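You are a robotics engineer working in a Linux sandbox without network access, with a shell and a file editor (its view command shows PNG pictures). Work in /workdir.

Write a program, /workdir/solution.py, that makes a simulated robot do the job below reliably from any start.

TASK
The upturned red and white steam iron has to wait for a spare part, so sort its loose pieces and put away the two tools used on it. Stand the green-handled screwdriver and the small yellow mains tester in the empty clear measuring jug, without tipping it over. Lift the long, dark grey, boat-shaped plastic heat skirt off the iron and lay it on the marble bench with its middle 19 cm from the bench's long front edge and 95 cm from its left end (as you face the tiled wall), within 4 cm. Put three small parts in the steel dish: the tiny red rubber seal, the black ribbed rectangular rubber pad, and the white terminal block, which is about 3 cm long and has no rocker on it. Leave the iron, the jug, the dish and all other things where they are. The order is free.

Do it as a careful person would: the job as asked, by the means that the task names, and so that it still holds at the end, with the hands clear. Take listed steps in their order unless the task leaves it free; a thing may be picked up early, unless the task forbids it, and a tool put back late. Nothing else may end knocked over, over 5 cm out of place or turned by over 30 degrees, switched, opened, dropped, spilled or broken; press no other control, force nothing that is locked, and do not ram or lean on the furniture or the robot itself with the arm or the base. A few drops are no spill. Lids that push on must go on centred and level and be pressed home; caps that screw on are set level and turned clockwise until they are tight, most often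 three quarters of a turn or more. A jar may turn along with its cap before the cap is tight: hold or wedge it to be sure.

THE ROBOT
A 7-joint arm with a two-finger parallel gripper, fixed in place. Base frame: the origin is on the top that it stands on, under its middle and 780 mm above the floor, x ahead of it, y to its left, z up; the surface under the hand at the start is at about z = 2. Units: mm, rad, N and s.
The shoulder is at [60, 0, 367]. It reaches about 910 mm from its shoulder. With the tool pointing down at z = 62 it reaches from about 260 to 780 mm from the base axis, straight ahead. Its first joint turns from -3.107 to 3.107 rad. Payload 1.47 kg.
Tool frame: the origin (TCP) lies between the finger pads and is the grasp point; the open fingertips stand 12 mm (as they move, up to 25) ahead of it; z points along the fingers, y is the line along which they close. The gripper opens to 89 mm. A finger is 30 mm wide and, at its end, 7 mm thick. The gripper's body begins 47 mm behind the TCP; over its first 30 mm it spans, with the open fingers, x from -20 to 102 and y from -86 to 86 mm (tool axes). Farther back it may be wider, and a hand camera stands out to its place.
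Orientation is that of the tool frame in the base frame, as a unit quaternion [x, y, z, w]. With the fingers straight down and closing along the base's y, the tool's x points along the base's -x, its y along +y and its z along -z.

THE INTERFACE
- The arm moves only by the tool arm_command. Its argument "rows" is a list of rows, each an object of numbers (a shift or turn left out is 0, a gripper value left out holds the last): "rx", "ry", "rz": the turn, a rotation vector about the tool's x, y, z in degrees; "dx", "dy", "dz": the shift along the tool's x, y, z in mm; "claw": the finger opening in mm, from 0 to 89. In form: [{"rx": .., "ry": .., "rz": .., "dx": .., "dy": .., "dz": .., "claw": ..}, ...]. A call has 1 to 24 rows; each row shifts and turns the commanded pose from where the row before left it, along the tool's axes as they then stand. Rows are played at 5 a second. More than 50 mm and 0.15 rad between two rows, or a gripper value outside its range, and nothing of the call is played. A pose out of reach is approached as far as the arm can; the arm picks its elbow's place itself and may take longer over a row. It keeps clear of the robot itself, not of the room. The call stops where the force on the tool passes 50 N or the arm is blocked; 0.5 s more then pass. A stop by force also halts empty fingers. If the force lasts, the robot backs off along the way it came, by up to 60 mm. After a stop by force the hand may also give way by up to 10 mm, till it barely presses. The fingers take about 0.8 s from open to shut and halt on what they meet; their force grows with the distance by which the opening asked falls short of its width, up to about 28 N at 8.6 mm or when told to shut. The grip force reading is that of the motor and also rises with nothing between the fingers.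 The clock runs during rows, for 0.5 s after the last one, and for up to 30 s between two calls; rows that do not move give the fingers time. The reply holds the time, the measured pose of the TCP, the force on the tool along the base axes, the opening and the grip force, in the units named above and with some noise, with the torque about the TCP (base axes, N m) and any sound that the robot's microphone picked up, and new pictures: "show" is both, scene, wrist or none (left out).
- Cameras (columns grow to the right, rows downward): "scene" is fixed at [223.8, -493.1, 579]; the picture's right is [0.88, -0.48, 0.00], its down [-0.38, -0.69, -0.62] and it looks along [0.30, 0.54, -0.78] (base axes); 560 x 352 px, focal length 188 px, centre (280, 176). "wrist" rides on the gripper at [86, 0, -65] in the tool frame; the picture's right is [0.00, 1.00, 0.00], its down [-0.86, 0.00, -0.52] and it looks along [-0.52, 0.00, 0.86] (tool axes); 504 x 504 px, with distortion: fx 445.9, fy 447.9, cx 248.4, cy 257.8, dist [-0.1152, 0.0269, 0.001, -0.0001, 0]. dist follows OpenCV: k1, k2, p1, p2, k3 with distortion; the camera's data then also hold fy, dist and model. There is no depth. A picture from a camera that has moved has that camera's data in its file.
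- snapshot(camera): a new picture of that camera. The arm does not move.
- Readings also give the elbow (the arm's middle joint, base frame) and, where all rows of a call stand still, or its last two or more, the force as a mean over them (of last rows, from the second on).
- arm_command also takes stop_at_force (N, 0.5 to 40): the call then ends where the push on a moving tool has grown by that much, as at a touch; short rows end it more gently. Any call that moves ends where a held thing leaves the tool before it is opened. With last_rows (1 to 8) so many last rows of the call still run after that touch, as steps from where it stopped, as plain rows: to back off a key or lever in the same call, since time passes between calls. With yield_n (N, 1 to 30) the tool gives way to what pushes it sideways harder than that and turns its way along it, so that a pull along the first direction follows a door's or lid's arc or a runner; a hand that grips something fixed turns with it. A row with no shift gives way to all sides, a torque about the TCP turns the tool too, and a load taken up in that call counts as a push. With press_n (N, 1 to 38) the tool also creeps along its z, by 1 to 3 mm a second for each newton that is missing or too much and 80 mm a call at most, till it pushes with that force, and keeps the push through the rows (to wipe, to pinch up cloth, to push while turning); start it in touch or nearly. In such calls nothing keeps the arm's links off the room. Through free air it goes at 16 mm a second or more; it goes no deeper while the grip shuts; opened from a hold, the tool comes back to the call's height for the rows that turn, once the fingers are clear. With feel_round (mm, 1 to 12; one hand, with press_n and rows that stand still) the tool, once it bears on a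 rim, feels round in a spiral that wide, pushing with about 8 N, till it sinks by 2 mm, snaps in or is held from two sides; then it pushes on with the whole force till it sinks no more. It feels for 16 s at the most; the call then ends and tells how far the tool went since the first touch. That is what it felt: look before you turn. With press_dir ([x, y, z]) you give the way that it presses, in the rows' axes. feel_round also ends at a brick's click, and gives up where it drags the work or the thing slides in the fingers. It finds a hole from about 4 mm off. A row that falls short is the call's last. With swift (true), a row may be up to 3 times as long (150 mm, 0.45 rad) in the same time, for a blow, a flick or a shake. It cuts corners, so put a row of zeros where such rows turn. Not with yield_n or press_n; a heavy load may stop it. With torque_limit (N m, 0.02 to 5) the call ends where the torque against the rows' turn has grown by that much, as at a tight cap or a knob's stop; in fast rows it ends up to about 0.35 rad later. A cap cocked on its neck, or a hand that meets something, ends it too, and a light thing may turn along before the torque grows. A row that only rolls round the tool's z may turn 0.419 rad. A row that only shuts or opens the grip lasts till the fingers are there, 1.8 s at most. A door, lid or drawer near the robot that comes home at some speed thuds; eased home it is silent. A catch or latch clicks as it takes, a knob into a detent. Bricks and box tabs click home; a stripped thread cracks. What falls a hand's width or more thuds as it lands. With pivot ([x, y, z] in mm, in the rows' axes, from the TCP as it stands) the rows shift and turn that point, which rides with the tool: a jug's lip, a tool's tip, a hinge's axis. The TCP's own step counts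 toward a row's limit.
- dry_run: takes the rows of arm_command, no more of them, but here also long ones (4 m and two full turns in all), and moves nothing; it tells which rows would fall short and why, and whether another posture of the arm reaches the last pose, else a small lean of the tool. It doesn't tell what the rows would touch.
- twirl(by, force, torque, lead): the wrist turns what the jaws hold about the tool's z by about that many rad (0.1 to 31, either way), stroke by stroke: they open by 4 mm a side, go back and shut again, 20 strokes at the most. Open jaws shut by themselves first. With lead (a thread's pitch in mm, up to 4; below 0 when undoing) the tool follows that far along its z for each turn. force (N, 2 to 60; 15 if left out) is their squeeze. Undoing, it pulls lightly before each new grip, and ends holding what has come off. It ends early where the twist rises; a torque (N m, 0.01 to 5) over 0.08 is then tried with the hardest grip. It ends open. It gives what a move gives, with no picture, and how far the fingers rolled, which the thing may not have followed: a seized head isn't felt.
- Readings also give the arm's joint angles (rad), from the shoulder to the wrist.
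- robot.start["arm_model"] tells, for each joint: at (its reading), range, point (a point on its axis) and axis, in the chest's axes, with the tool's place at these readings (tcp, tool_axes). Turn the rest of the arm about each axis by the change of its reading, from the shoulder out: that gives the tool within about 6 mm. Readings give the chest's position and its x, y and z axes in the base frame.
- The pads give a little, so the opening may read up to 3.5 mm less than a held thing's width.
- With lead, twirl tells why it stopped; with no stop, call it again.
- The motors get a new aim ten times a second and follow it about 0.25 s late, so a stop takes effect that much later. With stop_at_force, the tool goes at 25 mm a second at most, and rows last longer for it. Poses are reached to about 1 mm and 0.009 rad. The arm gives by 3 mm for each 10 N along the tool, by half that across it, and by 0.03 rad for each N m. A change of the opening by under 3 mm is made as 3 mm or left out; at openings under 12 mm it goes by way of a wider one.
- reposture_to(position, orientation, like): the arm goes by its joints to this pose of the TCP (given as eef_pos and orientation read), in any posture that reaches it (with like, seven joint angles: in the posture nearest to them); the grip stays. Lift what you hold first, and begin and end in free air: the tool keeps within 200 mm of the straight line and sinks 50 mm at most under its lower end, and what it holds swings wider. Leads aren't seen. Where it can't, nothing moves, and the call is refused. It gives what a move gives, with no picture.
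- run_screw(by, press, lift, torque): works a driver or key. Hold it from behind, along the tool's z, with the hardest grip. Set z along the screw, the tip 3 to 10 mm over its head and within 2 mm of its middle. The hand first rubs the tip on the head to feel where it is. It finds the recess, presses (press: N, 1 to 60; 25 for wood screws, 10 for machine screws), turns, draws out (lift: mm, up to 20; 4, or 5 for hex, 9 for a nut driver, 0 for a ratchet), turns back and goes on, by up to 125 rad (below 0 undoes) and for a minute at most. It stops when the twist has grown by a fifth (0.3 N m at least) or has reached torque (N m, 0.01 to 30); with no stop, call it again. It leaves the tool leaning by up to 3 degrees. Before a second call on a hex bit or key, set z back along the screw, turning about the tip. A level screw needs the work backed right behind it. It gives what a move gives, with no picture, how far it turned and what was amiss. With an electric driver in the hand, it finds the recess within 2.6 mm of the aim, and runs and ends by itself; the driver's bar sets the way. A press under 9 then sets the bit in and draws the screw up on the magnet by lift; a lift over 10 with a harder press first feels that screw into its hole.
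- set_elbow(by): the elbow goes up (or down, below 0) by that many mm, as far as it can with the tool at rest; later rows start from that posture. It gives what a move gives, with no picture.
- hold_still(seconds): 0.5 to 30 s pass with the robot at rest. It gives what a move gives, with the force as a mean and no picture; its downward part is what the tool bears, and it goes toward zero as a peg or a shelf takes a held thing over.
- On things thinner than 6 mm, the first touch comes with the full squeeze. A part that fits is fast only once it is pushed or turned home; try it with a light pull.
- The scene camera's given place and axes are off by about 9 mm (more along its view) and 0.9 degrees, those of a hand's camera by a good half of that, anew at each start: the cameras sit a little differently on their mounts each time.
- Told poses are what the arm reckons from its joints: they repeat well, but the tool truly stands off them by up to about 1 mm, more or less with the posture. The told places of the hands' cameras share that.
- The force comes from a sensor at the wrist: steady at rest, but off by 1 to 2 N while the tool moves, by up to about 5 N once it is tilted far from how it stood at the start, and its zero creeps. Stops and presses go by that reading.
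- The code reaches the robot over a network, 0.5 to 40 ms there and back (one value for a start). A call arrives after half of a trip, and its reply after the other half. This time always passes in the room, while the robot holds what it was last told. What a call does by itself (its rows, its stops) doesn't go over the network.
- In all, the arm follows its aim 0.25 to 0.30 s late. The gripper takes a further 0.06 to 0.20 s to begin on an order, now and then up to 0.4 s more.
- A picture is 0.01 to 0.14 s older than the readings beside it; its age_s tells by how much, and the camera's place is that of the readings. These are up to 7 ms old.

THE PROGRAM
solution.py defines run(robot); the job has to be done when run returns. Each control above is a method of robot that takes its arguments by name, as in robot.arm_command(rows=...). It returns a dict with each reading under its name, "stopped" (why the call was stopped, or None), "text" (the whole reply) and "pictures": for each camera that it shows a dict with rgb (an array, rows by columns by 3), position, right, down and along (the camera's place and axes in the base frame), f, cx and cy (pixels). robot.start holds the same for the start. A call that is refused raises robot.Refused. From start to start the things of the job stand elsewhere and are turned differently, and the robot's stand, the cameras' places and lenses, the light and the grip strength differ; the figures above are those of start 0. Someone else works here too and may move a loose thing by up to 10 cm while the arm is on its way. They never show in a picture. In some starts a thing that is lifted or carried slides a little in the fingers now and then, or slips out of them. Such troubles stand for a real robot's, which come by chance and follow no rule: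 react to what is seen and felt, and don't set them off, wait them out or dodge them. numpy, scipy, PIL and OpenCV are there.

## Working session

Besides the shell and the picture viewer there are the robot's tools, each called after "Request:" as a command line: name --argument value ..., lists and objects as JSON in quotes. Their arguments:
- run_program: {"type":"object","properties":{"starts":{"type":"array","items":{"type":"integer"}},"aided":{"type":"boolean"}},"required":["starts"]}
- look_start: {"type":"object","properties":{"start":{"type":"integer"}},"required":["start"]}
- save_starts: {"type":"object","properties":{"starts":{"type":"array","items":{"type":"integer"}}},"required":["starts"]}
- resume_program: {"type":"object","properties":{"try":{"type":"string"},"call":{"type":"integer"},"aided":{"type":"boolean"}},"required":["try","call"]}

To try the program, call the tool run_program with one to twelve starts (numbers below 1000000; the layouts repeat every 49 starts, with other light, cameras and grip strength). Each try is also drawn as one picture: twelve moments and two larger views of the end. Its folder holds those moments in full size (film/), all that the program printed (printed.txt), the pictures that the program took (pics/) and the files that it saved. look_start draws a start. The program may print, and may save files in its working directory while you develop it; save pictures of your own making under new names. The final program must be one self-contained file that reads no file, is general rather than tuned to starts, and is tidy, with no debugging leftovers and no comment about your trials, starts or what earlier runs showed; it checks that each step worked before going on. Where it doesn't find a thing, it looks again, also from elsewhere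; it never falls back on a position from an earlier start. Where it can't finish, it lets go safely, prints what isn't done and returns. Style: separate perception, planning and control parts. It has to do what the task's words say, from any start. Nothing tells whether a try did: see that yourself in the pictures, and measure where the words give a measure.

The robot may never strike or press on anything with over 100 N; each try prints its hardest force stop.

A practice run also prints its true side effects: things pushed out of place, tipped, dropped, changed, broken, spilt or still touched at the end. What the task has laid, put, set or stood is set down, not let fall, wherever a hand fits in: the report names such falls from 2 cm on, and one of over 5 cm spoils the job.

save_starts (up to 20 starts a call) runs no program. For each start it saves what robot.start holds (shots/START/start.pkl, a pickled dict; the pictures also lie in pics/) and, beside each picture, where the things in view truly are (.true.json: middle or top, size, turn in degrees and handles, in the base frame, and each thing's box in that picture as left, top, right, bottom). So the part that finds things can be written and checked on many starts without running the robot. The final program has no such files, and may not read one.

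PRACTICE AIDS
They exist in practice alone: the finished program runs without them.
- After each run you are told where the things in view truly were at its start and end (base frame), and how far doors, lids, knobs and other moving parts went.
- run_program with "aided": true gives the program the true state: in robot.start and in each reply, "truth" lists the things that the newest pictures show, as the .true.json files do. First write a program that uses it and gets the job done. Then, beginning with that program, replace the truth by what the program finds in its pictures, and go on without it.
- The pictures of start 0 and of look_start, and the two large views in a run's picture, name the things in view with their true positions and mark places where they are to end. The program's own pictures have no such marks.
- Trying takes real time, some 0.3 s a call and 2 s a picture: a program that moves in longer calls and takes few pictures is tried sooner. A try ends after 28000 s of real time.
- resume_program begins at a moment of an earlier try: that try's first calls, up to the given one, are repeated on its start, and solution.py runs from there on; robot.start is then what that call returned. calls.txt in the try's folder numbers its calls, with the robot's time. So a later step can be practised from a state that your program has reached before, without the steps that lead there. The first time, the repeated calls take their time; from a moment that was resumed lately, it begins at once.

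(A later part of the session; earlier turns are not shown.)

Request:
run_program --starts '[1000,1001,1002,1003,1004,1005,1006,1007,1008,1009]'

```text
start 1000: the program ran to its end; ended at 327 s after 225 calls; force stops 0; side effects: none; picture: runs/040_start1000/film.png
truly, at the start (base frame, mm): green screwdriver middle [443.0, 70.0, 17.0], turned 90.0 degrees; measuring jug middle [893.0, -75.0, 75.0], turned 0.0 degrees; yellow mains tester middle [725.0, -71.0, 9.0], turned 0.0 degrees; iron heat skirt middle [584.0, 332.0, 161.0], turned 147.0 degrees; bench front strip top [700.0, -243.0, 0.0], turned 0.0 degrees; red steam seal middle [794.0, 41.0, 6.0], turned 179.0 degrees; steel parts dish middle [560.0, -20.0, 23.0], turned 0.0 degrees; black ribbed rubber pad middle [730.0, -239.0, 6.0], turned 56.0 degrees; terminal block middle [744.0, 81.0, 8.0], turned -108.0 degrees
truly, at the end (base frame, mm): green screwdriver middle [856.0, -78.0, 108.0], turned -66.0 degrees; measuring jug middle [893.0, -75.0, 75.0], turned 0.0 degrees; yellow mains tester middle [906.0, -90.0, 70.0], turned -121.0 degrees; iron heat skirt middle [599.0, -186.0, 13.0], turned 172.0 degrees; bench front strip top [700.0, -243.0, 0.0], turned 0.0 degrees; steel parts dish middle [560.0, -20.0, 23.0], turned 0.0 degrees; black ribbed rubber pad middle [583.0, -19.0, 22.0], turned 90.0 degrees; terminal block middle [535.0, -1.0, 22.0], turned -180.0 degrees; skirt's live contact middle [691.0, -178.0, 5.0], slid to -0.0 (shut 0.0, open 2.0); black rag middle [975.0, 126.0, 19.0], its own corners [[810.0, 112.0, 5.0], [1125.0, 36.0, 5.0], [1124.0, 156.0, 5.0], [832.0, 229.0, 29.0]], 56% lying open; iron soleplate middle [685.0, 163.0, 35.0],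 turned -123.0 degrees
truly, parts that move: bit case lid turns from 0 (shut) to 165 (open) degrees: -0 at the start, -0 to -0 on the way, -0 at the end; skirt's neutral contact slides from 0 (shut) to 2 (open) mm: -0 at the start, -0 to -0 on the way, -0 at the end; skirt's live contact slides from 0 (shut) to 2 (open) mm: -0 at the start, -0 to -0 on the way, -0 at the end; round modem antenna turns from 85 (shut) to 95 (open) degrees: 85.1 at the start, 85.1 to 85.1 on the way, 85.1 at the end; large fibre router back antenna turns from 18 (shut) to 95 (open) degrees: 17.7 at the start, 17.7 to 17.7 on the way, 17.7 at the end; pliers handle turns from 0 (shut) to 32 (open) degrees: 0 at the start, 0 to 0 on the way, 0 at the end; steel terminal screw turns from 0 (shut) to 1080 (open) degrees: 0 at the start, 0 to 0 on the way, 0 at the end; brass terminal screw turns from 0 (shut) to 1080 (open) degrees: 360 at the start, 360 to 360 on the way, 360 at the end
All is put away.

start 1001: the program ran to its end; ended at 363 s after 261 calls; force stops 0; side effects: none; picture: runs/040_start1001/film.png
truly, at the start (base frame, mm): green screwdriver middle [443.0, 70.0, 17.0], turned 90.0 degrees; measuring jug middle [893.0, -75.0, 75.0], turned 0.0 degrees; yellow mains tester middle [725.0, -71.0, 9.0], turned 0.0 degrees; iron heat skirt middle [584.0, 332.0, 161.0], turned 147.0 degrees; bench front strip top [700.0, -243.0, 0.0], turned 0.0 degrees; red steam seal middle [591.0, 76.0, 6.0], turned 127.0 degrees; steel parts dish middle [560.0, -20.0, 23.0], turned 0.0 degrees; black ribbed rubber pad middle [842.0, -222.0, 6.0], turned -43.0 degrees; terminal block middle [792.0, 34.0, 8.0], turned 44.0 degrees; size one cross driver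 bit middle [400.0, 223.0, 33.0], turned 27.0 degrees; bit case lid middle [450.0, 229.0, 39.0], turned to -0.0 degrees (shut 0.0, open 165.0); size one slotted driver bit middle [391.0, 230.0, 33.0], turned 27.0 degrees; size two slotted driver bit middle [401.0, 235.0, 33.0], turned 27.0 degrees; small screw middle [504.0, 194.0, 29.0], turned -150.0 degrees; screwdriver bit case middle [442.0, 226.0, 30.0], turned 27.0 degrees; size four slotted driver bit middle [421.0, 246.0, 33.0], turned 27.0 degrees
truly, at the end (base frame, mm): green screwdriver middle [891.0, -80.0, 105.0], turned -122.0 degrees; measuring jug middle [894.0, -74.0, 75.0], turned 1.0 degrees; yellow mains tester middle [905.0, -60.0, 69.0], turned -62.0 degrees; iron heat skirt middle [598.0, -187.0, 13.0], turned 174.0 degrees; bench front strip top [700.0, -243.0, 0.0], turned 0.0 degrees; steel parts dish middle [560.0, -20.0, 23.0], turned 0.0 degrees; black ribbed rubber pad middle [582.0, -23.0, 22.0], turned -90.0 degrees; terminal block middle [536.0, 8.0, 22.0], turned -180.0 degrees; skirt's live contact middle [689.0, -177.0, 5.0], slid to -0.0 (shut 0.0, open 2.0); black rag middle [975.0, 126.0, 19.0], its own corners [[810.0, 112.0, 5.0], [1125.0, 36.0, 5.0], [1124.0, 156.0, 5.0], [832.0, 229.0, 29.0]], 56% lying open; iron soleplate middle [685.0, 163.0, 35.0], turned -123.0 degrees; small screw middle [877.0, 226.0, 29.0], turned -50.0 degrees
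truly, parts that move: bit case lid turns from 0 (shut) to 165 (open) degrees: -0 at the start, -0 to -0 on the way, -0 at the end; skirt's neutral contact slides from 0 (shut) to 2 (open) mm: -0 at the start, -0 to -0 on the way, -0 at the end; skirt's live contact slides from 0 (shut) to 2 (open) mm: -0 at the start, -0 to -0 on the way, -0 at the end; round modem antenna turns from 85 (shut) to 95 (open) degrees: 85.1 at the start, 85.1 to 85.1 on the way, 85.1 at the end; large fibre router back antenna turns from 18 (shut) to 95 (open) degrees: 17.7 at the start, 17.7 to 17.7 on the way, 17.7 at the end; steel terminal screw turns from 0 (shut) to 1080 (open) degrees: 0 at the start, 0 to 0 on the way, 0 at the end; pliers handle turns from 0 (shut) to 32 (open) degrees: 0 at the start, 0 to 0 on the way, 0 at the end; fan motor shaft turns from 0 (shut) to 360 (open) degrees: -0 at the start, -0 to -0 on the way, -0 at the end
the red rubber seal is no longer where it was
the red rubber seal is no longer where it was
the red rubber seal is no longer where it was
the red rubber seal is no longer where it was
All is put away.

start 1002: the program ran to its end; ended at 486 s after 335 calls; force stops 0; side effects: none; picture: runs/040_start1002/film.png
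truly, at the start (base frame, mm): green screwdriver middle [363.0, 90.0, 17.0], turned 45.0 degrees; measuring jug middle [579.0, -331.0, 75.0], turned -45.0 degrees; yellow mains tester middle [463.0, -209.0, 9.0], turned -45.0 degrees; iron heat skirt middle [648.0, 175.0, 161.0], turned 102.0 degrees; bench front strip top [323.0, -313.0, 0.0], turned -45.0 degrees; red steam seal middle [545.0, -82.0, 6.0], turned 175.0 degrees; steel parts dish middle [349.0, -70.0, 23.0], turned -136.0 degrees; black ribbed rubber pad middle [467.0, -462.0, 6.0], turned 137.0 degrees; terminal block middle [553.0, -184.0, 8.0], turned 9.0 degrees; skirt's neutral contact middle [647.0, 83.0, 153.0], slid to -0.0 (shut 0.0, open 2.0); bit case lid middle [480.0, 197.0, 39.0], turned to -0.0 degrees (shut 0.0, open 165.0); screwdriver bit case middle [472.0, 201.0, 30.0], turned -18.0 degrees; small screw middle [494.0, 135.0, 29.0], turned 165.0 degrees; skirt's live contact middle [686.0, 92.0, 153.0], slid to -0.0 (shut 0.0, open 2.0); black cord clamp middle [542.0, 165.0, 29.0], turned -4.0 degrees; iron heel cover middle [555.0, 70.0, 34.0], turned -67.0 degrees
truly, at the end (base frame, mm): green screwdriver middle [553.0, -318.0, 106.0], turned 174.0 degrees; measuring jug middle [579.0, -331.0, 75.0], turned -45.0 degrees; yellow mains tester middle [603.0, -303.0, 71.0], turned -63.0 degrees; iron heat skirt middle [280.0, -212.0, 13.0], turned 129.0 degrees; bench front strip top [323.0, -313.0, 0.0], turned -45.0 degrees; steel parts dish middle [349.0, -70.0, 23.0], turned -136.0 degrees; black ribbed rubber pad middle [371.0, -61.0, 22.0], turned -60.0 degrees; terminal block middle [345.0, -96.0, 22.0], turned -150.0 degrees; black rag middle [778.0, -246.0,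 19.0], its own corners [[652.0, -140.0, 5.0], [821.0, -416.0, 5.0], [905.0, -331.0, 5.0], [750.0, -72.0, 29.0]], 56% lying open; iron soleplate middle [599.0, -15.0, 35.0], turned -168.0 degrees; small screw middle [780.0, -106.0, 29.0], turned -95.0 degrees
truly, parts that move: skirt's neutral contact slides from 0 (shut) to 2 (open) mm: -0 at the start, -0 to -0 on the way, -0 at the end; bit case lid turns from 0 (shut) to 165 (open) degrees: -0 at the start, -0 to -0 on the way, -0 at the end; skirt's live contact slides from 0 (shut) to 2 (open) mm: -0 at the start, -0 to -0 on the way, -0 at the end; large fibre router back antenna turns from 18 (shut) to 95 (open) degrees: 17.7 at the start, 17.7 to 17.7 on the way, 17.7 at the end; round modem antenna turns from 85 (shut) to 95 (open) degrees: 85.1 at the start, 85.1 to 85.1 on the way, 85.1 at the end; steel terminal screw turns from 0 (shut) to 1080 (open) degrees: 0 at the start, 0 to 0 on the way, 0 at the end; top right small parts cabinet drawer slides from 0 (shut) to 125 (open) mm: 0 at the start, 0 to 0 on the way, 0 at the end; large fibre router power button slides from 0 (shut) to 2 (open) mm: -0 at the start, -0 to -0 on the way, -0 at the end
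the fingers met something over the green screwdriver
the measuring jug was not found
All is put away.

start 1003: the program ran to its end; ended at 317 s after 219 calls; force stops 0; side effects: none; picture: runs/040_start1003/film.png
truly, at the start (base frame, mm): green screwdriver middle [393.0, 70.0, 17.0], turned 90.0 degrees; measuring jug middle [843.0, -75.0, 75.0], turned 0.0 degrees; yellow mains tester middle [675.0, -71.0, 9.0], turned 0.0 degrees; iron heat skirt middle [534.0, 332.0, 161.0], turned 147.0 degrees; bench front strip top [650.0, -243.0, 0.0], turned 0.0 degrees; steel parts dish middle [510.0, -20.0, 23.0], turned 0.0 degrees; black ribbed rubber pad middle [820.0, -301.0, 6.0], turned 96.0 degrees; terminal block middle [625.0, 50.0, 8.0], turned 60.0 degrees
truly, at the end (base frame, mm): green screwdriver middle [841.0, -81.0, 105.0], turned -123.0 degrees; measuring jug middle [843.0, -75.0, 75.0], turned 0.0 degrees; yellow mains tester middle [857.0, -60.0, 70.0], turned -60.0 degrees; iron heat skirt middle [550.0, -186.0, 13.0], turned 172.0 degrees; bench front strip top [650.0, -243.0, 0.0], turned 0.0 degrees; steel parts dish middle [510.0, -20.0, 23.0], turned 0.0 degrees; black ribbed rubber pad middle [524.0, -3.0, 22.0], turned 149.0 degrees; terminal block middle [516.0, -51.0, 22.0], turned 61.0 degrees; skirt's live contact middle [641.0, -178.0, 5.0], slid to -0.0 (shut 0.0, open 2.0); black rag middle [925.0, 126.0, 19.0], its own corners [[760.0, 112.0, 5.0], [1075.0, 36.0, 5.0], [1074.0, 156.0, 5.0], [782.0, 229.0, 29.0]], 56% lying open; iron soleplate middle [635.0, 163.0, 35.0], turned -123.0 degrees; steel terminal screw middle [693.0, 217.0, 43.0], turned to 0.0 degrees (shut 0.0, open 1080.0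); small screw middle [827.0, 226.0, 29.0], turned -50.0 degrees
truly, parts that move: skirt's neutral contact slides from 0 (shut) to 2 (open) mm: -0 at the start, -0 to -0 on the way, -0 at the end; skirt's live contact slides from 0 (shut) to 2 (open) mm: -0 at the start, -0 to -0 on the way, -0 at the end; round modem antenna turns from 85 (shut) to 95 (open) degrees: 85.1 at the start, 85.1 to 85.1 on the way, 85.1 at the end; large fibre router back antenna turns from 18 (shut) to 95 (open) degrees: 17.7 at the start, 17.7 to 17.7 on the way, 17.7 at the end; bit case lid turns from 0 (shut) to 165 (open) degrees: -0 at the start, -0 to -0 on the way, -0 at the end; pliers handle turns from 0 (shut) to 32 (open) degrees: 0 at the start, 0 to 0 on the way, 0 at the end; steel terminal screw turns from 0 (shut) to 1080 (open) degrees: 0 at the start, 0 to 0 on the way, 0 at the end; fan motor shaft turns from 0 (shut) to 360 (open) degrees: -0 at the start, -0 to -0 on the way, -0 at the end
All is put away.

start 1004: the program ran to its end; ended at 312 s after 223 calls; force stops 0; side effects: none; picture: runs/040_start1004/film.png
truly, at the start (base frame, mm): green screwdriver middle [443.0, 70.0, 17.0], turned 90.0 degrees; measuring jug middle [893.0, -75.0, 75.0], turned 0.0 degrees; yellow mains tester middle [725.0, -71.0, 9.0], turned 0.0 degrees; iron heat skirt middle [584.0, 332.0, 161.0], turned 147.0 degrees; bench front strip top [700.0, -243.0, 0.0], turned 0.0 degrees; red steam seal middle [764.0, -9.0, 6.0], turned 66.0 degrees; steel parts dish middle [560.0, -20.0, 23.0], turned 0.0 degrees; black ribbed rubber pad middle [831.0, -264.0, 6.0], turned 93.0 degrees; terminal block middle [679.0, -35.0, 8.0], turned 158.0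 degrees
truly, at the end (base frame, mm): green screwdriver middle [885.0, -63.0, 105.0], turned -12.0 degrees; measuring jug middle [893.0, -75.0, 75.0], turned 0.0 degrees; yellow mains tester middle [907.0, -88.0, 69.0], turned -120.0 degrees; iron heat skirt middle [600.0, -185.0, 13.0], turned 172.0 degrees; bench front strip top [700.0, -243.0, 0.0], turned 0.0 degrees; steel parts dish middle [560.0, -20.0, 23.0], turned 0.0 degrees; black ribbed rubber pad middle [573.0, 0.0, 22.0], turned 149.0 degrees; terminal block middle [530.0, -32.0, 22.0], turned 60.0 degrees; skirt's live contact middle [692.0, -178.0, 5.0], slid to -0.0 (shut 0.0, open 2.0); black rag middle [975.0, 126.0, 19.0], its own corners [[810.0, 112.0, 5.0], [1125.0, 36.0, 5.0], [1124.0, 156.0, 5.0], [832.0, 229.0, 29.0]], 56% lying open; iron soleplate middle [685.0, 163.0, 35.0], turned -123.0 degrees; small screw middle [877.0, 226.0, 29.0], turned -50.0 degrees
truly, parts that move: skirt's neutral contact slides from 0 (shut) to 2 (open) mm: -0 at the start, -0 to -0 on the way, -0 at the end; skirt's live contact slides from 0 (shut) to 2 (open) mm: -0 at the start, -0 to -0 on the way, -0 at the end; round modem antenna turns from 85 (shut) to 95 (open) degrees: 85.1 at the start, 85.1 to 85.1 on the way, 85.1 at the end; large fibre router back antenna turns from 18 (shut) to 95 (open) degrees: 17.7 at the start, 17.7 to 17.7 on the way, 17.7 at the end; bit case lid turns from 0 (shut) to 165 (open) degrees: -0 at the start, -0 to -0 on the way, -0 at the end; pliers handle turns from 0 (shut) to 32 (open) degrees: 0 at the start, 0 to 0 on the way, 0 at the end; large fibre router front antenna turns from 4 (shut) to 95 (open) degrees: 4.4 at the start, 4.4 to 4.4 on the way, 4.4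 at the end; iron thermostat dial turns from 0 (shut) to 240 (open) degrees: 0 at the start, 0 to 0 on the way, 0 at the end
All is put away.

start 1005: the program ran to its end; ended at 322 s after 229 calls; force stops 0; side effects: none; picture: runs/040_start1005/film.png
truly, at the start (base frame, mm): green screwdriver middle [443.0, 70.0, 17.0], turned 90.0 degrees; measuring jug middle [893.0, -75.0, 75.0], turned 0.0 degrees; yellow mains tester middle [725.0, -71.0, 9.0], turned 0.0 degrees; iron heat skirt middle [584.0, 332.0, 161.0], turned 147.0 degrees; bench front strip top [700.0, -243.0, 0.0], turned 0.0 degrees; red steam seal middle [783.0, -71.0, 6.0], turned 60.0 degrees; steel parts dish middle [560.0, -20.0, 23.0], turned 0.0 degrees; black ribbed rubber pad middle [618.0, -251.0, 6.0], turned 77.0 degrees; terminal block middle [716.0, 104.0, 8.0], turned 114.0 degrees; bit case lid middle [450.0, 229.0, 39.0], turned to -0.0 degrees (shut 0.0, open 165.0); screwdriver bit case middle [442.0, 226.0, 30.0], turned 27.0 degrees; small screw middle [504.0, 194.0, 29.0], turned -150.0 degrees; black cord clamp middle [517.0, 250.0, 29.0], turned 41.0 degrees; iron heel cover middle [593.0, 192.0, 34.0], turned -22.0 degrees; large fibre router front antenna middle [179.0, 264.0, 58.0], turned to 4.4 degrees (shut 4.0, open 95.0); large fibre router middle [254.0, 335.0, 51.0], turned 50.0 degrees
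truly, at the end (base frame, mm): green screwdriver middle [857.0, -82.0, 104.0], turned -120.0 degrees; measuring jug middle [893.0, -75.0, 75.0], turned 0.0 degrees; yellow mains tester middle [915.0, -95.0, 72.0], turned -117.0 degrees; iron heat skirt middle [599.0, -187.0, 13.0], turned 174.0 degrees; bench front strip top [700.0, -243.0, 0.0], turned 0.0 degrees; steel parts dish middle [560.0, -20.0, 23.0], turned 0.0 degrees; black ribbed rubber pad middle [584.0, -21.0, 22.0], turned 90.0 degrees; terminal block middle [531.0, 4.0, 22.0], turned 90.0 degrees; black rag middle [975.0, 126.0, 19.0], its own corners [[810.0, 112.0, 5.0], [1125.0, 36.0, 5.0], [1124.0, 156.0, 5.0], [832.0, 229.0, 29.0]], 56% lying open; iron soleplate middle [685.0, 163.0, 35.0], turned -123.0 degrees
truly, parts that move: bit case lid turns from 0 (shut) to 165 (open) degrees: -0 at the start, -0 to -0 on the way, -0 at the end; large fibre router front antenna turns from 4 (shut) to 95 (open) degrees: 4.4 at the start, 4.4 to 4.4 on the way, 4.4 at the end; large fibre router back antenna turns from 18 (shut) to 95 (open) degrees: 17.7 at the start, 17.7 to 17.7 on the way, 17.7 at the end; skirt's neutral contact slides from 0 (shut) to 2 (open) mm: -0 at the start, -0 to -0 on the way, -0 at the end; skirt's live contact slides from 0 (shut) to 2 (open) mm: -0 at the start, -0 to -0 on the way, -0 at the end; round modem antenna turns from 85 (shut) to 95 (open) degrees: 85.1 at the start, 85.1 to 85.1 on the way, 85.1 at the end; steel terminal screw turns from 0 (shut) to 1080 (open) degrees: 0 at the start, 0 to 0 on the way, -0 at the end; pliers handle turns from 0 (shut) to 32 (open) degrees: 0 at the start, 0 to 0 on the way, 0 at the end
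All is put away.

start 1006: the program ran to its end; ended at 368 s after 255 calls; force stops 0; side effects: none; picture: runs/040_start1006/film.png
truly, at the start (base frame, mm): green screwdriver middle [393.0, 70.0, 17.0], turned 90.0 degrees; measuring jug middle [843.0, -75.0, 75.0], turned 0.0 degrees; yellow mains tester middle [675.0, -71.0, 9.0], turned 0.0 degrees; iron heat skirt middle [534.0, 332.0, 161.0], turned 147.0 degrees; bench front strip top [650.0, -243.0, 0.0], turned 0.0 degrees; steel parts dish middle [510.0, -20.0, 23.0], turned 0.0 degrees; black ribbed rubber pad middle [829.0, -251.0, 6.0], turned 6.0 degrees; terminal block middle [665.0, 61.0, 8.0], turned -70.0 degrees; large fibre router back antenna middle [370.0, 424.0, 90.0], turned to 17.7 degrees (shut 18.0, open 95.0); round modem antenna middle [435.0, 554.0, 143.0], turned to 85.1 degrees (shut 85.0, open 95.0); skirt's neutral contact middle [599.0, 266.0, 153.0], slid to -0.0 (shut 0.0, open 2.0); skirt's live contact middle [620.0, 300.0, 153.0], slid to -0.0 (shut 0.0, open 2.0); iron plug middle [435.0, 386.0, 46.0], turned -124.0 degrees; steam iron housing middle [566.0, 351.0, 87.0], turned 156.0 degrees; skirt screw middle [359.0, 352.0, 30.0], turned -105.0 degrees; bit case lid middle [400.0, 229.0, 39.0], turned to -0.0 degrees (shut 0.0, open 165.0)
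truly, at the end (base frame, mm): green screwdriver middle [828.0, -61.0, 105.0], turned 16.0 degrees; measuring jug middle [843.0, -75.0, 75.0], turned 0.0 degrees; yellow mains tester middle [855.0, -60.0, 69.0], turned -59.0 degrees; iron heat skirt middle [550.0, -184.0, 13.0], turned 173.0 degrees; bench front strip top [650.0, -243.0, 0.0], turned 0.0 degrees; steel parts dish middle [510.0, -20.0, 23.0], turned 0.0 degrees; black ribbed rubber pad middle [531.0, -18.0, 22.0], turned 89.0 degrees; terminal block middle [488.0, -1.0, 22.0], turned -180.0 degrees; skirt's live contact middle [641.0, -175.0, 5.0], slid to -0.0 (shut 0.0, open 2.0); black rag middle [925.0, 126.0, 19.0], its own corners [[760.0, 112.0, 5.0], [1075.0, 36.0, 5.0], [1074.0, 156.0, 5.0], [782.0, 229.0, 29.0]], 56% lying open; iron soleplate middle [635.0, 163.0, 35.0], turned -123.0 degrees; steel terminal screw middle [693.0, 217.0, 43.0], turned to 0.0 degrees (shut 0.0, open 1080.0); small screw middle [827.0, 226.0, 29.0], turned -50.0 degrees
truly, parts that move: large fibre router back antenna turns from 18 (shut) to 95 (open) degrees: 17.7 at the start, 17.7 to 17.7 on the way, 17.7 at the end; round modem antenna turns from 85 (shut) to 95 (open) degrees: 85.1 at the start, 85.1 to 85.1 on the way, 85.1 at the end; skirt's neutral contact slides from 0 (shut) to 2 (open) mm: -0 at the start, -0 to -0 on the way, -0 at the end; skirt's live contact slides from 0 (shut) to 2 (open) mm: -0 at the start, -0 to -0 on the way, -0 at the end; bit case lid turns from 0 (shut) to 165 (open) degrees: -0 at the start, -0 to -0 on the way, -0 at the end; pliers handle turns from 0 (shut) to 32 (open) degrees: 0 at the start, 0 to 0 on the way, 0 at the end; steel terminal screw turns from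 0 (shut) to 1080 (open) degrees: 0 at the start, 0 to 0 on the way, 0 at the end; brass terminal screw turns from 0 (shut) to 1080 (open) degrees: 360 at the start, 360 to 360 on the way, 360 at the end
the fingers met something over the green screwdriver
the fingers met something over the green screwdriver
All is put away.

start 1007: the program ran to its end; ended at 366 s after 251 calls; force stops 0; side effects: none; picture: runs/040_start1007/film.png
truly, at the start (base frame, mm): green screwdriver middle [363.0, 90.0, 17.0], turned 45.0 degrees; measuring jug middle [579.0, -331.0, 75.0], turned -45.0 degrees; yellow mains tester middle [463.0, -209.0, 9.0], turned -45.0 degrees; iron heat skirt middle [648.0, 175.0, 161.0], turned 102.0 degrees; bench front strip top [323.0, -313.0, 0.0], turned -45.0 degrees; red steam seal middle [486.0, 9.0, 6.0], turned 6.0 degrees; steel parts dish middle [382.0, -56.0, 23.0], turned -45.0 degrees; black ribbed rubber pad middle [412.0, -482.0, 6.0], turned -166.0 degrees; terminal block middle [517.0, -111.0, 8.0], turned -160.0 degrees; skirt's neutral contact middle [647.0, 83.0, 153.0], slid to -0.0 (shut 0.0, open 2.0); bit case lid middle [480.0, 197.0, 39.0], turned to -0.0 degrees (shut 0.0, open 165.0); small screw middle [494.0, 135.0, 29.0], turned 165.0 degrees; screwdriver bit case middle [472.0, 201.0, 30.0], turned -18.0 degrees; skirt's live contact middle [686.0, 92.0, 153.0], slid to -0.0 (shut 0.0, open 2.0); iron heel cover middle [555.0, 70.0, 34.0], turned -67.0 degrees; black cord clamp middle [542.0, 165.0, 29.0], turned -4.0 degrees
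truly, at the end (base frame, mm): green screwdriver middle [582.0, -317.0, 105.0], turned -57.0 degrees; measuring jug middle [579.0, -331.0, 75.0], turned -45.0 degrees; yellow mains tester middle [569.0, -351.0, 69.0], turned -180.0 degrees; iron heat skirt middle [292.0, -200.0, 13.0], turned 128.0 degrees; bench front strip top [323.0, -313.0, 0.0], turned -45.0 degrees; steel parts dish middle [382.0, -56.0, 23.0], turned -45.0 degrees; black ribbed rubber pad middle [405.0, -56.0, 22.0], turned -90.0 degrees; terminal block middle [358.0, -74.0, 22.0], turned 180.0 degrees; skirt's neutral contact middle [331.0, -283.0, 5.0], slid to -0.0 (shut 0.0, open 2.0); black rag middle [778.0, -246.0, 19.0], its own corners [[652.0, -140.0, 5.0], [821.0, -416.0, 5.0], [905.0, -331.0, 5.0], [750.0, -72.0, 29.0]], 56% lying open; iron soleplate middle [599.0, -15.0, 35.0], turned -168.0 degrees; small screw middle [780.0, -106.0, 29.0], turned -95.0 degrees
truly, parts that move: skirt's neutral contact slides from 0 (shut) to 2 (open) mm: -0 at the start, -0 to -0 on the way, -0 at the end; bit case lid turns from 0 (shut) to 165 (open) degrees: -0 at the start, -0 to -0 on the way, -0 at the end; skirt's live contact slides from 0 (shut) to 2 (open) mm: -0 at the start, -0 to -0 on the way, -0 at the end; large fibre router back antenna turns from 18 (shut) to 95 (open) degrees: 17.7 at the start, 17.7 to 17.7 on the way, 17.7 at the end; round modem antenna turns from 85 (shut) to 95 (open) degrees: 85.1 at the start, 85.1 to 85.1 on the way, 85.1 at the end; steel terminal screw turns from 0 (shut) to 1080 (open) degrees: 0 at the start, 0 to 0 on the way, 0 at the end; top right small parts cabinet drawer slides from 0 (shut) to 125 (open) mm: 0 at the start, 0 to 0 on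 the way, 0 at the end; large fibre router power button slides from 0 (shut) to 2 (open) mm: -0 at the start, -0 to -0 on the way, -0 at the end
All is put away.

start 1008: the program ran to its end; ended at 374 s after 255 calls; force stops 0; side effects: none; picture: runs/040_start1008/film.png
truly, at the start (base frame, mm): green screwdriver middle [363.0, 90.0, 17.0], turned 45.0 degrees; measuring jug middle [579.0, -331.0, 75.0], turned -45.0 degrees; yellow mains tester middle [463.0, -209.0, 9.0], turned -45.0 degrees; iron heat skirt middle [648.0, 175.0, 161.0], turned 102.0 degrees; bench front strip top [323.0, -313.0, 0.0], turned -45.0 degrees; red steam seal middle [608.0, -242.0, 6.0], turned 156.0 degrees; steel parts dish middle [308.0, -13.0, 23.0], turned 47.0 degrees; black ribbed rubber pad middle [526.0, -418.0, 6.0], turned -40.0 degrees; terminal block middle [560.0, -85.0, 8.0], turned -89.0 degrees; iron heel cover middle [555.0, 70.0, 34.0], turned -67.0 degrees; skirt's live contact middle [686.0, 92.0, 153.0], slid to -0.0 (shut 0.0, open 2.0); small screw middle [494.0, 135.0, 29.0], turned 165.0 degrees; iron soleplate middle [599.0, -15.0, 35.0], turned -168.0 degrees; bit case lid middle [480.0, 197.0, 39.0], turned to -0.0 degrees (shut 0.0, open 165.0); steel terminal screw middle [679.0, -18.0, 43.0], turned to 0.0 degrees (shut 0.0, open 1080.0); brass terminal screw middle [671.0, 21.0, 43.0], turned to 360.0 degrees (shut 0.0, open 1080.0)
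truly, at the end (base frame, mm): green screwdriver middle [568.0, -334.0, 105.0], turned 179.0 degrees; measuring jug middle [579.0, -331.0, 75.0], turned -45.0 degrees; yellow mains tester middle [597.0, -305.0, 70.0], turned -60.0 degrees; iron heat skirt middle [291.0, -200.0, 13.0], turned 129.0 degrees; bench front strip top [323.0, -313.0, 0.0], turned -45.0 degrees; steel parts dish middle [308.0, -13.0, 23.0], turned 47.0 degrees; black ribbed rubber pad middle [296.0, -8.0, 22.0], turned 60.0 degrees; terminal block middle [337.0, -14.0, 22.0], turned -30.0 degrees; black rag middle [778.0, -246.0, 19.0], its own corners [[652.0, -140.0, 5.0], [821.0, -416.0, 5.0], [905.0, -331.0, 5.0], [750.0, -72.0, 29.0]], 56% lying open; iron soleplate middle [599.0, -15.0, 35.0], turned -168.0 degrees; small screw middle [780.0, -106.0, 29.0], turned -95.0 degrees
truly, parts that move: skirt's live contact slides from 0 (shut) to 2 (open) mm: -0 at the start, -0 to -0 on the way, -0 at the end; bit case lid turns from 0 (shut) to 165 (open) degrees: -0 at the start, -0 to -0 on the way, -0 at the end; steel terminal screw turns from 0 (shut) to 1080 (open) degrees: 0 at the start, 0 to 0 on the way, 0 at the end; brass terminal screw turns from 0 (shut) to 1080 (open) degrees: 360 at the start, 360 to 360 on the way, 360 at the end; large fibre router back antenna turns from 18 (shut) to 95 (open) degrees: 17.7 at the start, 17.7 to 17.7 on the way, 17.7 at the end; round modem antenna turns from 85 (shut) to 95 (open) degrees: 85.1 at the start, 85.1 to 85.1 on the way, 85.1 at the end; skirt's neutral contact slides from 0 (shut) to 2 (open) mm: -0 at the start, -0 to -0 on the way, -0 at the end; large fibre router power button slides from 0 (shut) to 2 (open) mm: -0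 at the start, -0 to -0 on the way, -0 at the end
All is put away.

start 1009: the program ran to its end; ended at 335 s after 240 calls; force stops 0; side effects: none; picture: runs/040_start1009/film.png
truly, at the start (base frame, mm): green screwdriver middle [393.0, 70.0, 17.0], turned 90.0 degrees; measuring jug middle [843.0, -75.0, 75.0], turned 0.0 degrees; yellow mains tester middle [675.0, -71.0, 9.0], turned 0.0 degrees; iron heat skirt middle [534.0, 332.0, 161.0], turned 147.0 degrees; bench front strip top [650.0, -243.0, 0.0], turned 0.0 degrees; red steam seal middle [727.0, -52.0, 6.0], turned 0.0 degrees; steel parts dish middle [510.0, -20.0, 23.0], turned 0.0 degrees; black ribbed rubber pad middle [696.0, -324.0, 6.0], turned -125.0 degrees; terminal block middle [632.0, 65.0, 8.0], turned 167.0 degrees; skirt's neutral contact middle [599.0, 266.0, 153.0], slid to -0.0 (shut 0.0, open 2.0); bit case lid middle [400.0, 229.0, 39.0], turned to -0.0 degrees (shut 0.0, open 165.0); skirt's live contact middle [620.0, 300.0, 153.0], slid to -0.0 (shut 0.0, open 2.0); screwdriver bit case middle [392.0, 226.0, 30.0], turned 27.0 degrees; small screw middle [454.0, 194.0, 29.0], turned -150.0 degrees; large fibre router back antenna middle [370.0, 424.0, 90.0], turned to 17.7 degrees (shut 18.0, open 95.0); black cord clamp middle [467.0, 250.0, 29.0], turned 41.0 degrees
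truly, at the end (base frame, mm): green screwdriver middle [842.0, -80.0, 105.0], turned -124.0 degrees; measuring jug middle [843.0, -75.0, 75.0], turned 0.0 degrees; yellow mains tester middle [854.0, -56.0, 70.0], turned -60.0 degrees; iron heat skirt middle [549.0, -185.0, 13.0], turned 172.0 degrees; bench front strip top [650.0, -243.0, 0.0], turned 0.0 degrees; steel parts dish middle [510.0, -20.0, 23.0], turned 0.0 degrees; black ribbed rubber pad middle [533.0, -21.0, 22.0], turned -90.0 degrees; skirt's live contact middle [641.0, -177.0, 5.0], slid to -0.0 (shut 0.0, open 2.0); black rag middle [925.0, 126.0, 19.0], its own corners [[760.0, 112.0, 5.0], [1075.0, 36.0, 5.0], [1074.0, 156.0, 5.0], [782.0, 229.0, 29.0]], 56% lying open; iron soleplate middle [635.0, 163.0, 35.0], turned -123.0 degrees; steel terminal screw middle [693.0, 217.0, 43.0], turned to 0.0 degrees (shut 0.0, open 1080.0); small screw middle [827.0, 226.0, 29.0], turned -50.0 degrees
truly, parts that move: skirt's neutral contact slides from 0 (shut) to 2 (open) mm: -0 at the start, -0 to -0 on the way, -0 at the end; bit case lid turns from 0 (shut) to 165 (open) degrees: -0 at the start, -0 to -0 on the way, -0 at the end; skirt's live contact slides from 0 (shut) to 2 (open) mm: -0 at the start, -0 to -0 on the way, -0 at the end; large fibre router back antenna turns from 18 (shut) to 95 (open) degrees: 17.7 at the start, 17.7 to 17.7 on the way, 17.7 at the end; round modem antenna turns from 85 (shut) to 95 (open) degrees: 85.1 at the start, 85.1 to 85.1 on the way, 85.1 at the end; pliers handle turns from 0 (shut) to 32 (open) degrees: 0 at the start, 0 to 0 on the way, 0 at the end; steel terminal screw turns from 0 (shut) to 1080 (open) degrees: 0 at the start, 0 to 0 on the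 way, 0 at the end; large fibre router front antenna turns from 4 (shut) to 95 (open) degrees: 4.4 at the start, 4.4 to 4.4 on the way, 4.4 at the end
the fingers did not close on the red rubber seal, but to 0 mm
All is put away.
```

```bash
cd /workdir; ls runs | tail -15; ls runs/040_start1000/ runs/040_start1000/pics | head -80; wc -l solution.py; diff solution.py dev/final_v1.py && echo same
```

```text
038_start507
039_start330
039_start401
039_start404
039_start507
040_start1000
040_start1001
040_start1002
040_start1003
040_start1004
040_start1005
040_start1006
040_start1007
040_start1008
040_start1009
runs/040_start1000/:
calls.txt
film
film.png
pics
printed.txt
solution.py

runs/040_start1000/pics:
000_scene.json
000_scene.png
000_wrist.json
000_wrist.png
006_wrist.json
006_wrist.png
008_wrist.json
008_wrist.png
012_wrist.json
012_wrist.png
014_wrist.json
014_wrist.png
018_wrist.json
018_wrist.png
022_wrist.json
022_wrist.png
027_wrist.json
027_wrist.png
029_wrist.json
029_wrist.png
032_wrist.json
032_wrist.png
035_wrist.json
035_wrist.png
038_wrist.json
038_wrist.png
040_wrist.json
040_wrist.png
045_wrist.json
045_wrist.png
055_wrist.json
055_wrist.png
067_wrist.json
067_wrist.png
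070_wrist.json
070_wrist.png
075_wrist.json
075_wrist.png
085_wrist.json
085_wrist.png
096_wrist.json
096_wrist.png
098_wrist.json
098_wrist.png
102_wrist.json
102_wrist.png
111_wrist.json
111_wrist.png
123_wrist.json
123_wrist.png
125_wrist.json
125_wrist.png
134_wrist.json
134_wrist.png
144_wrist.json
144_wrist.png
150_wrist.json
150_wrist.png
165_wrist.json
165_wrist.png
167_wrist.json
167_wrist.png
170_wrist.json
170_wrist.png
176_wrist.json
176_wrist.png
187_wrist.json
187_wrist.png
193_wrist.json
193_wrist.png
208_wrist.json
2298 solution.py
same
```

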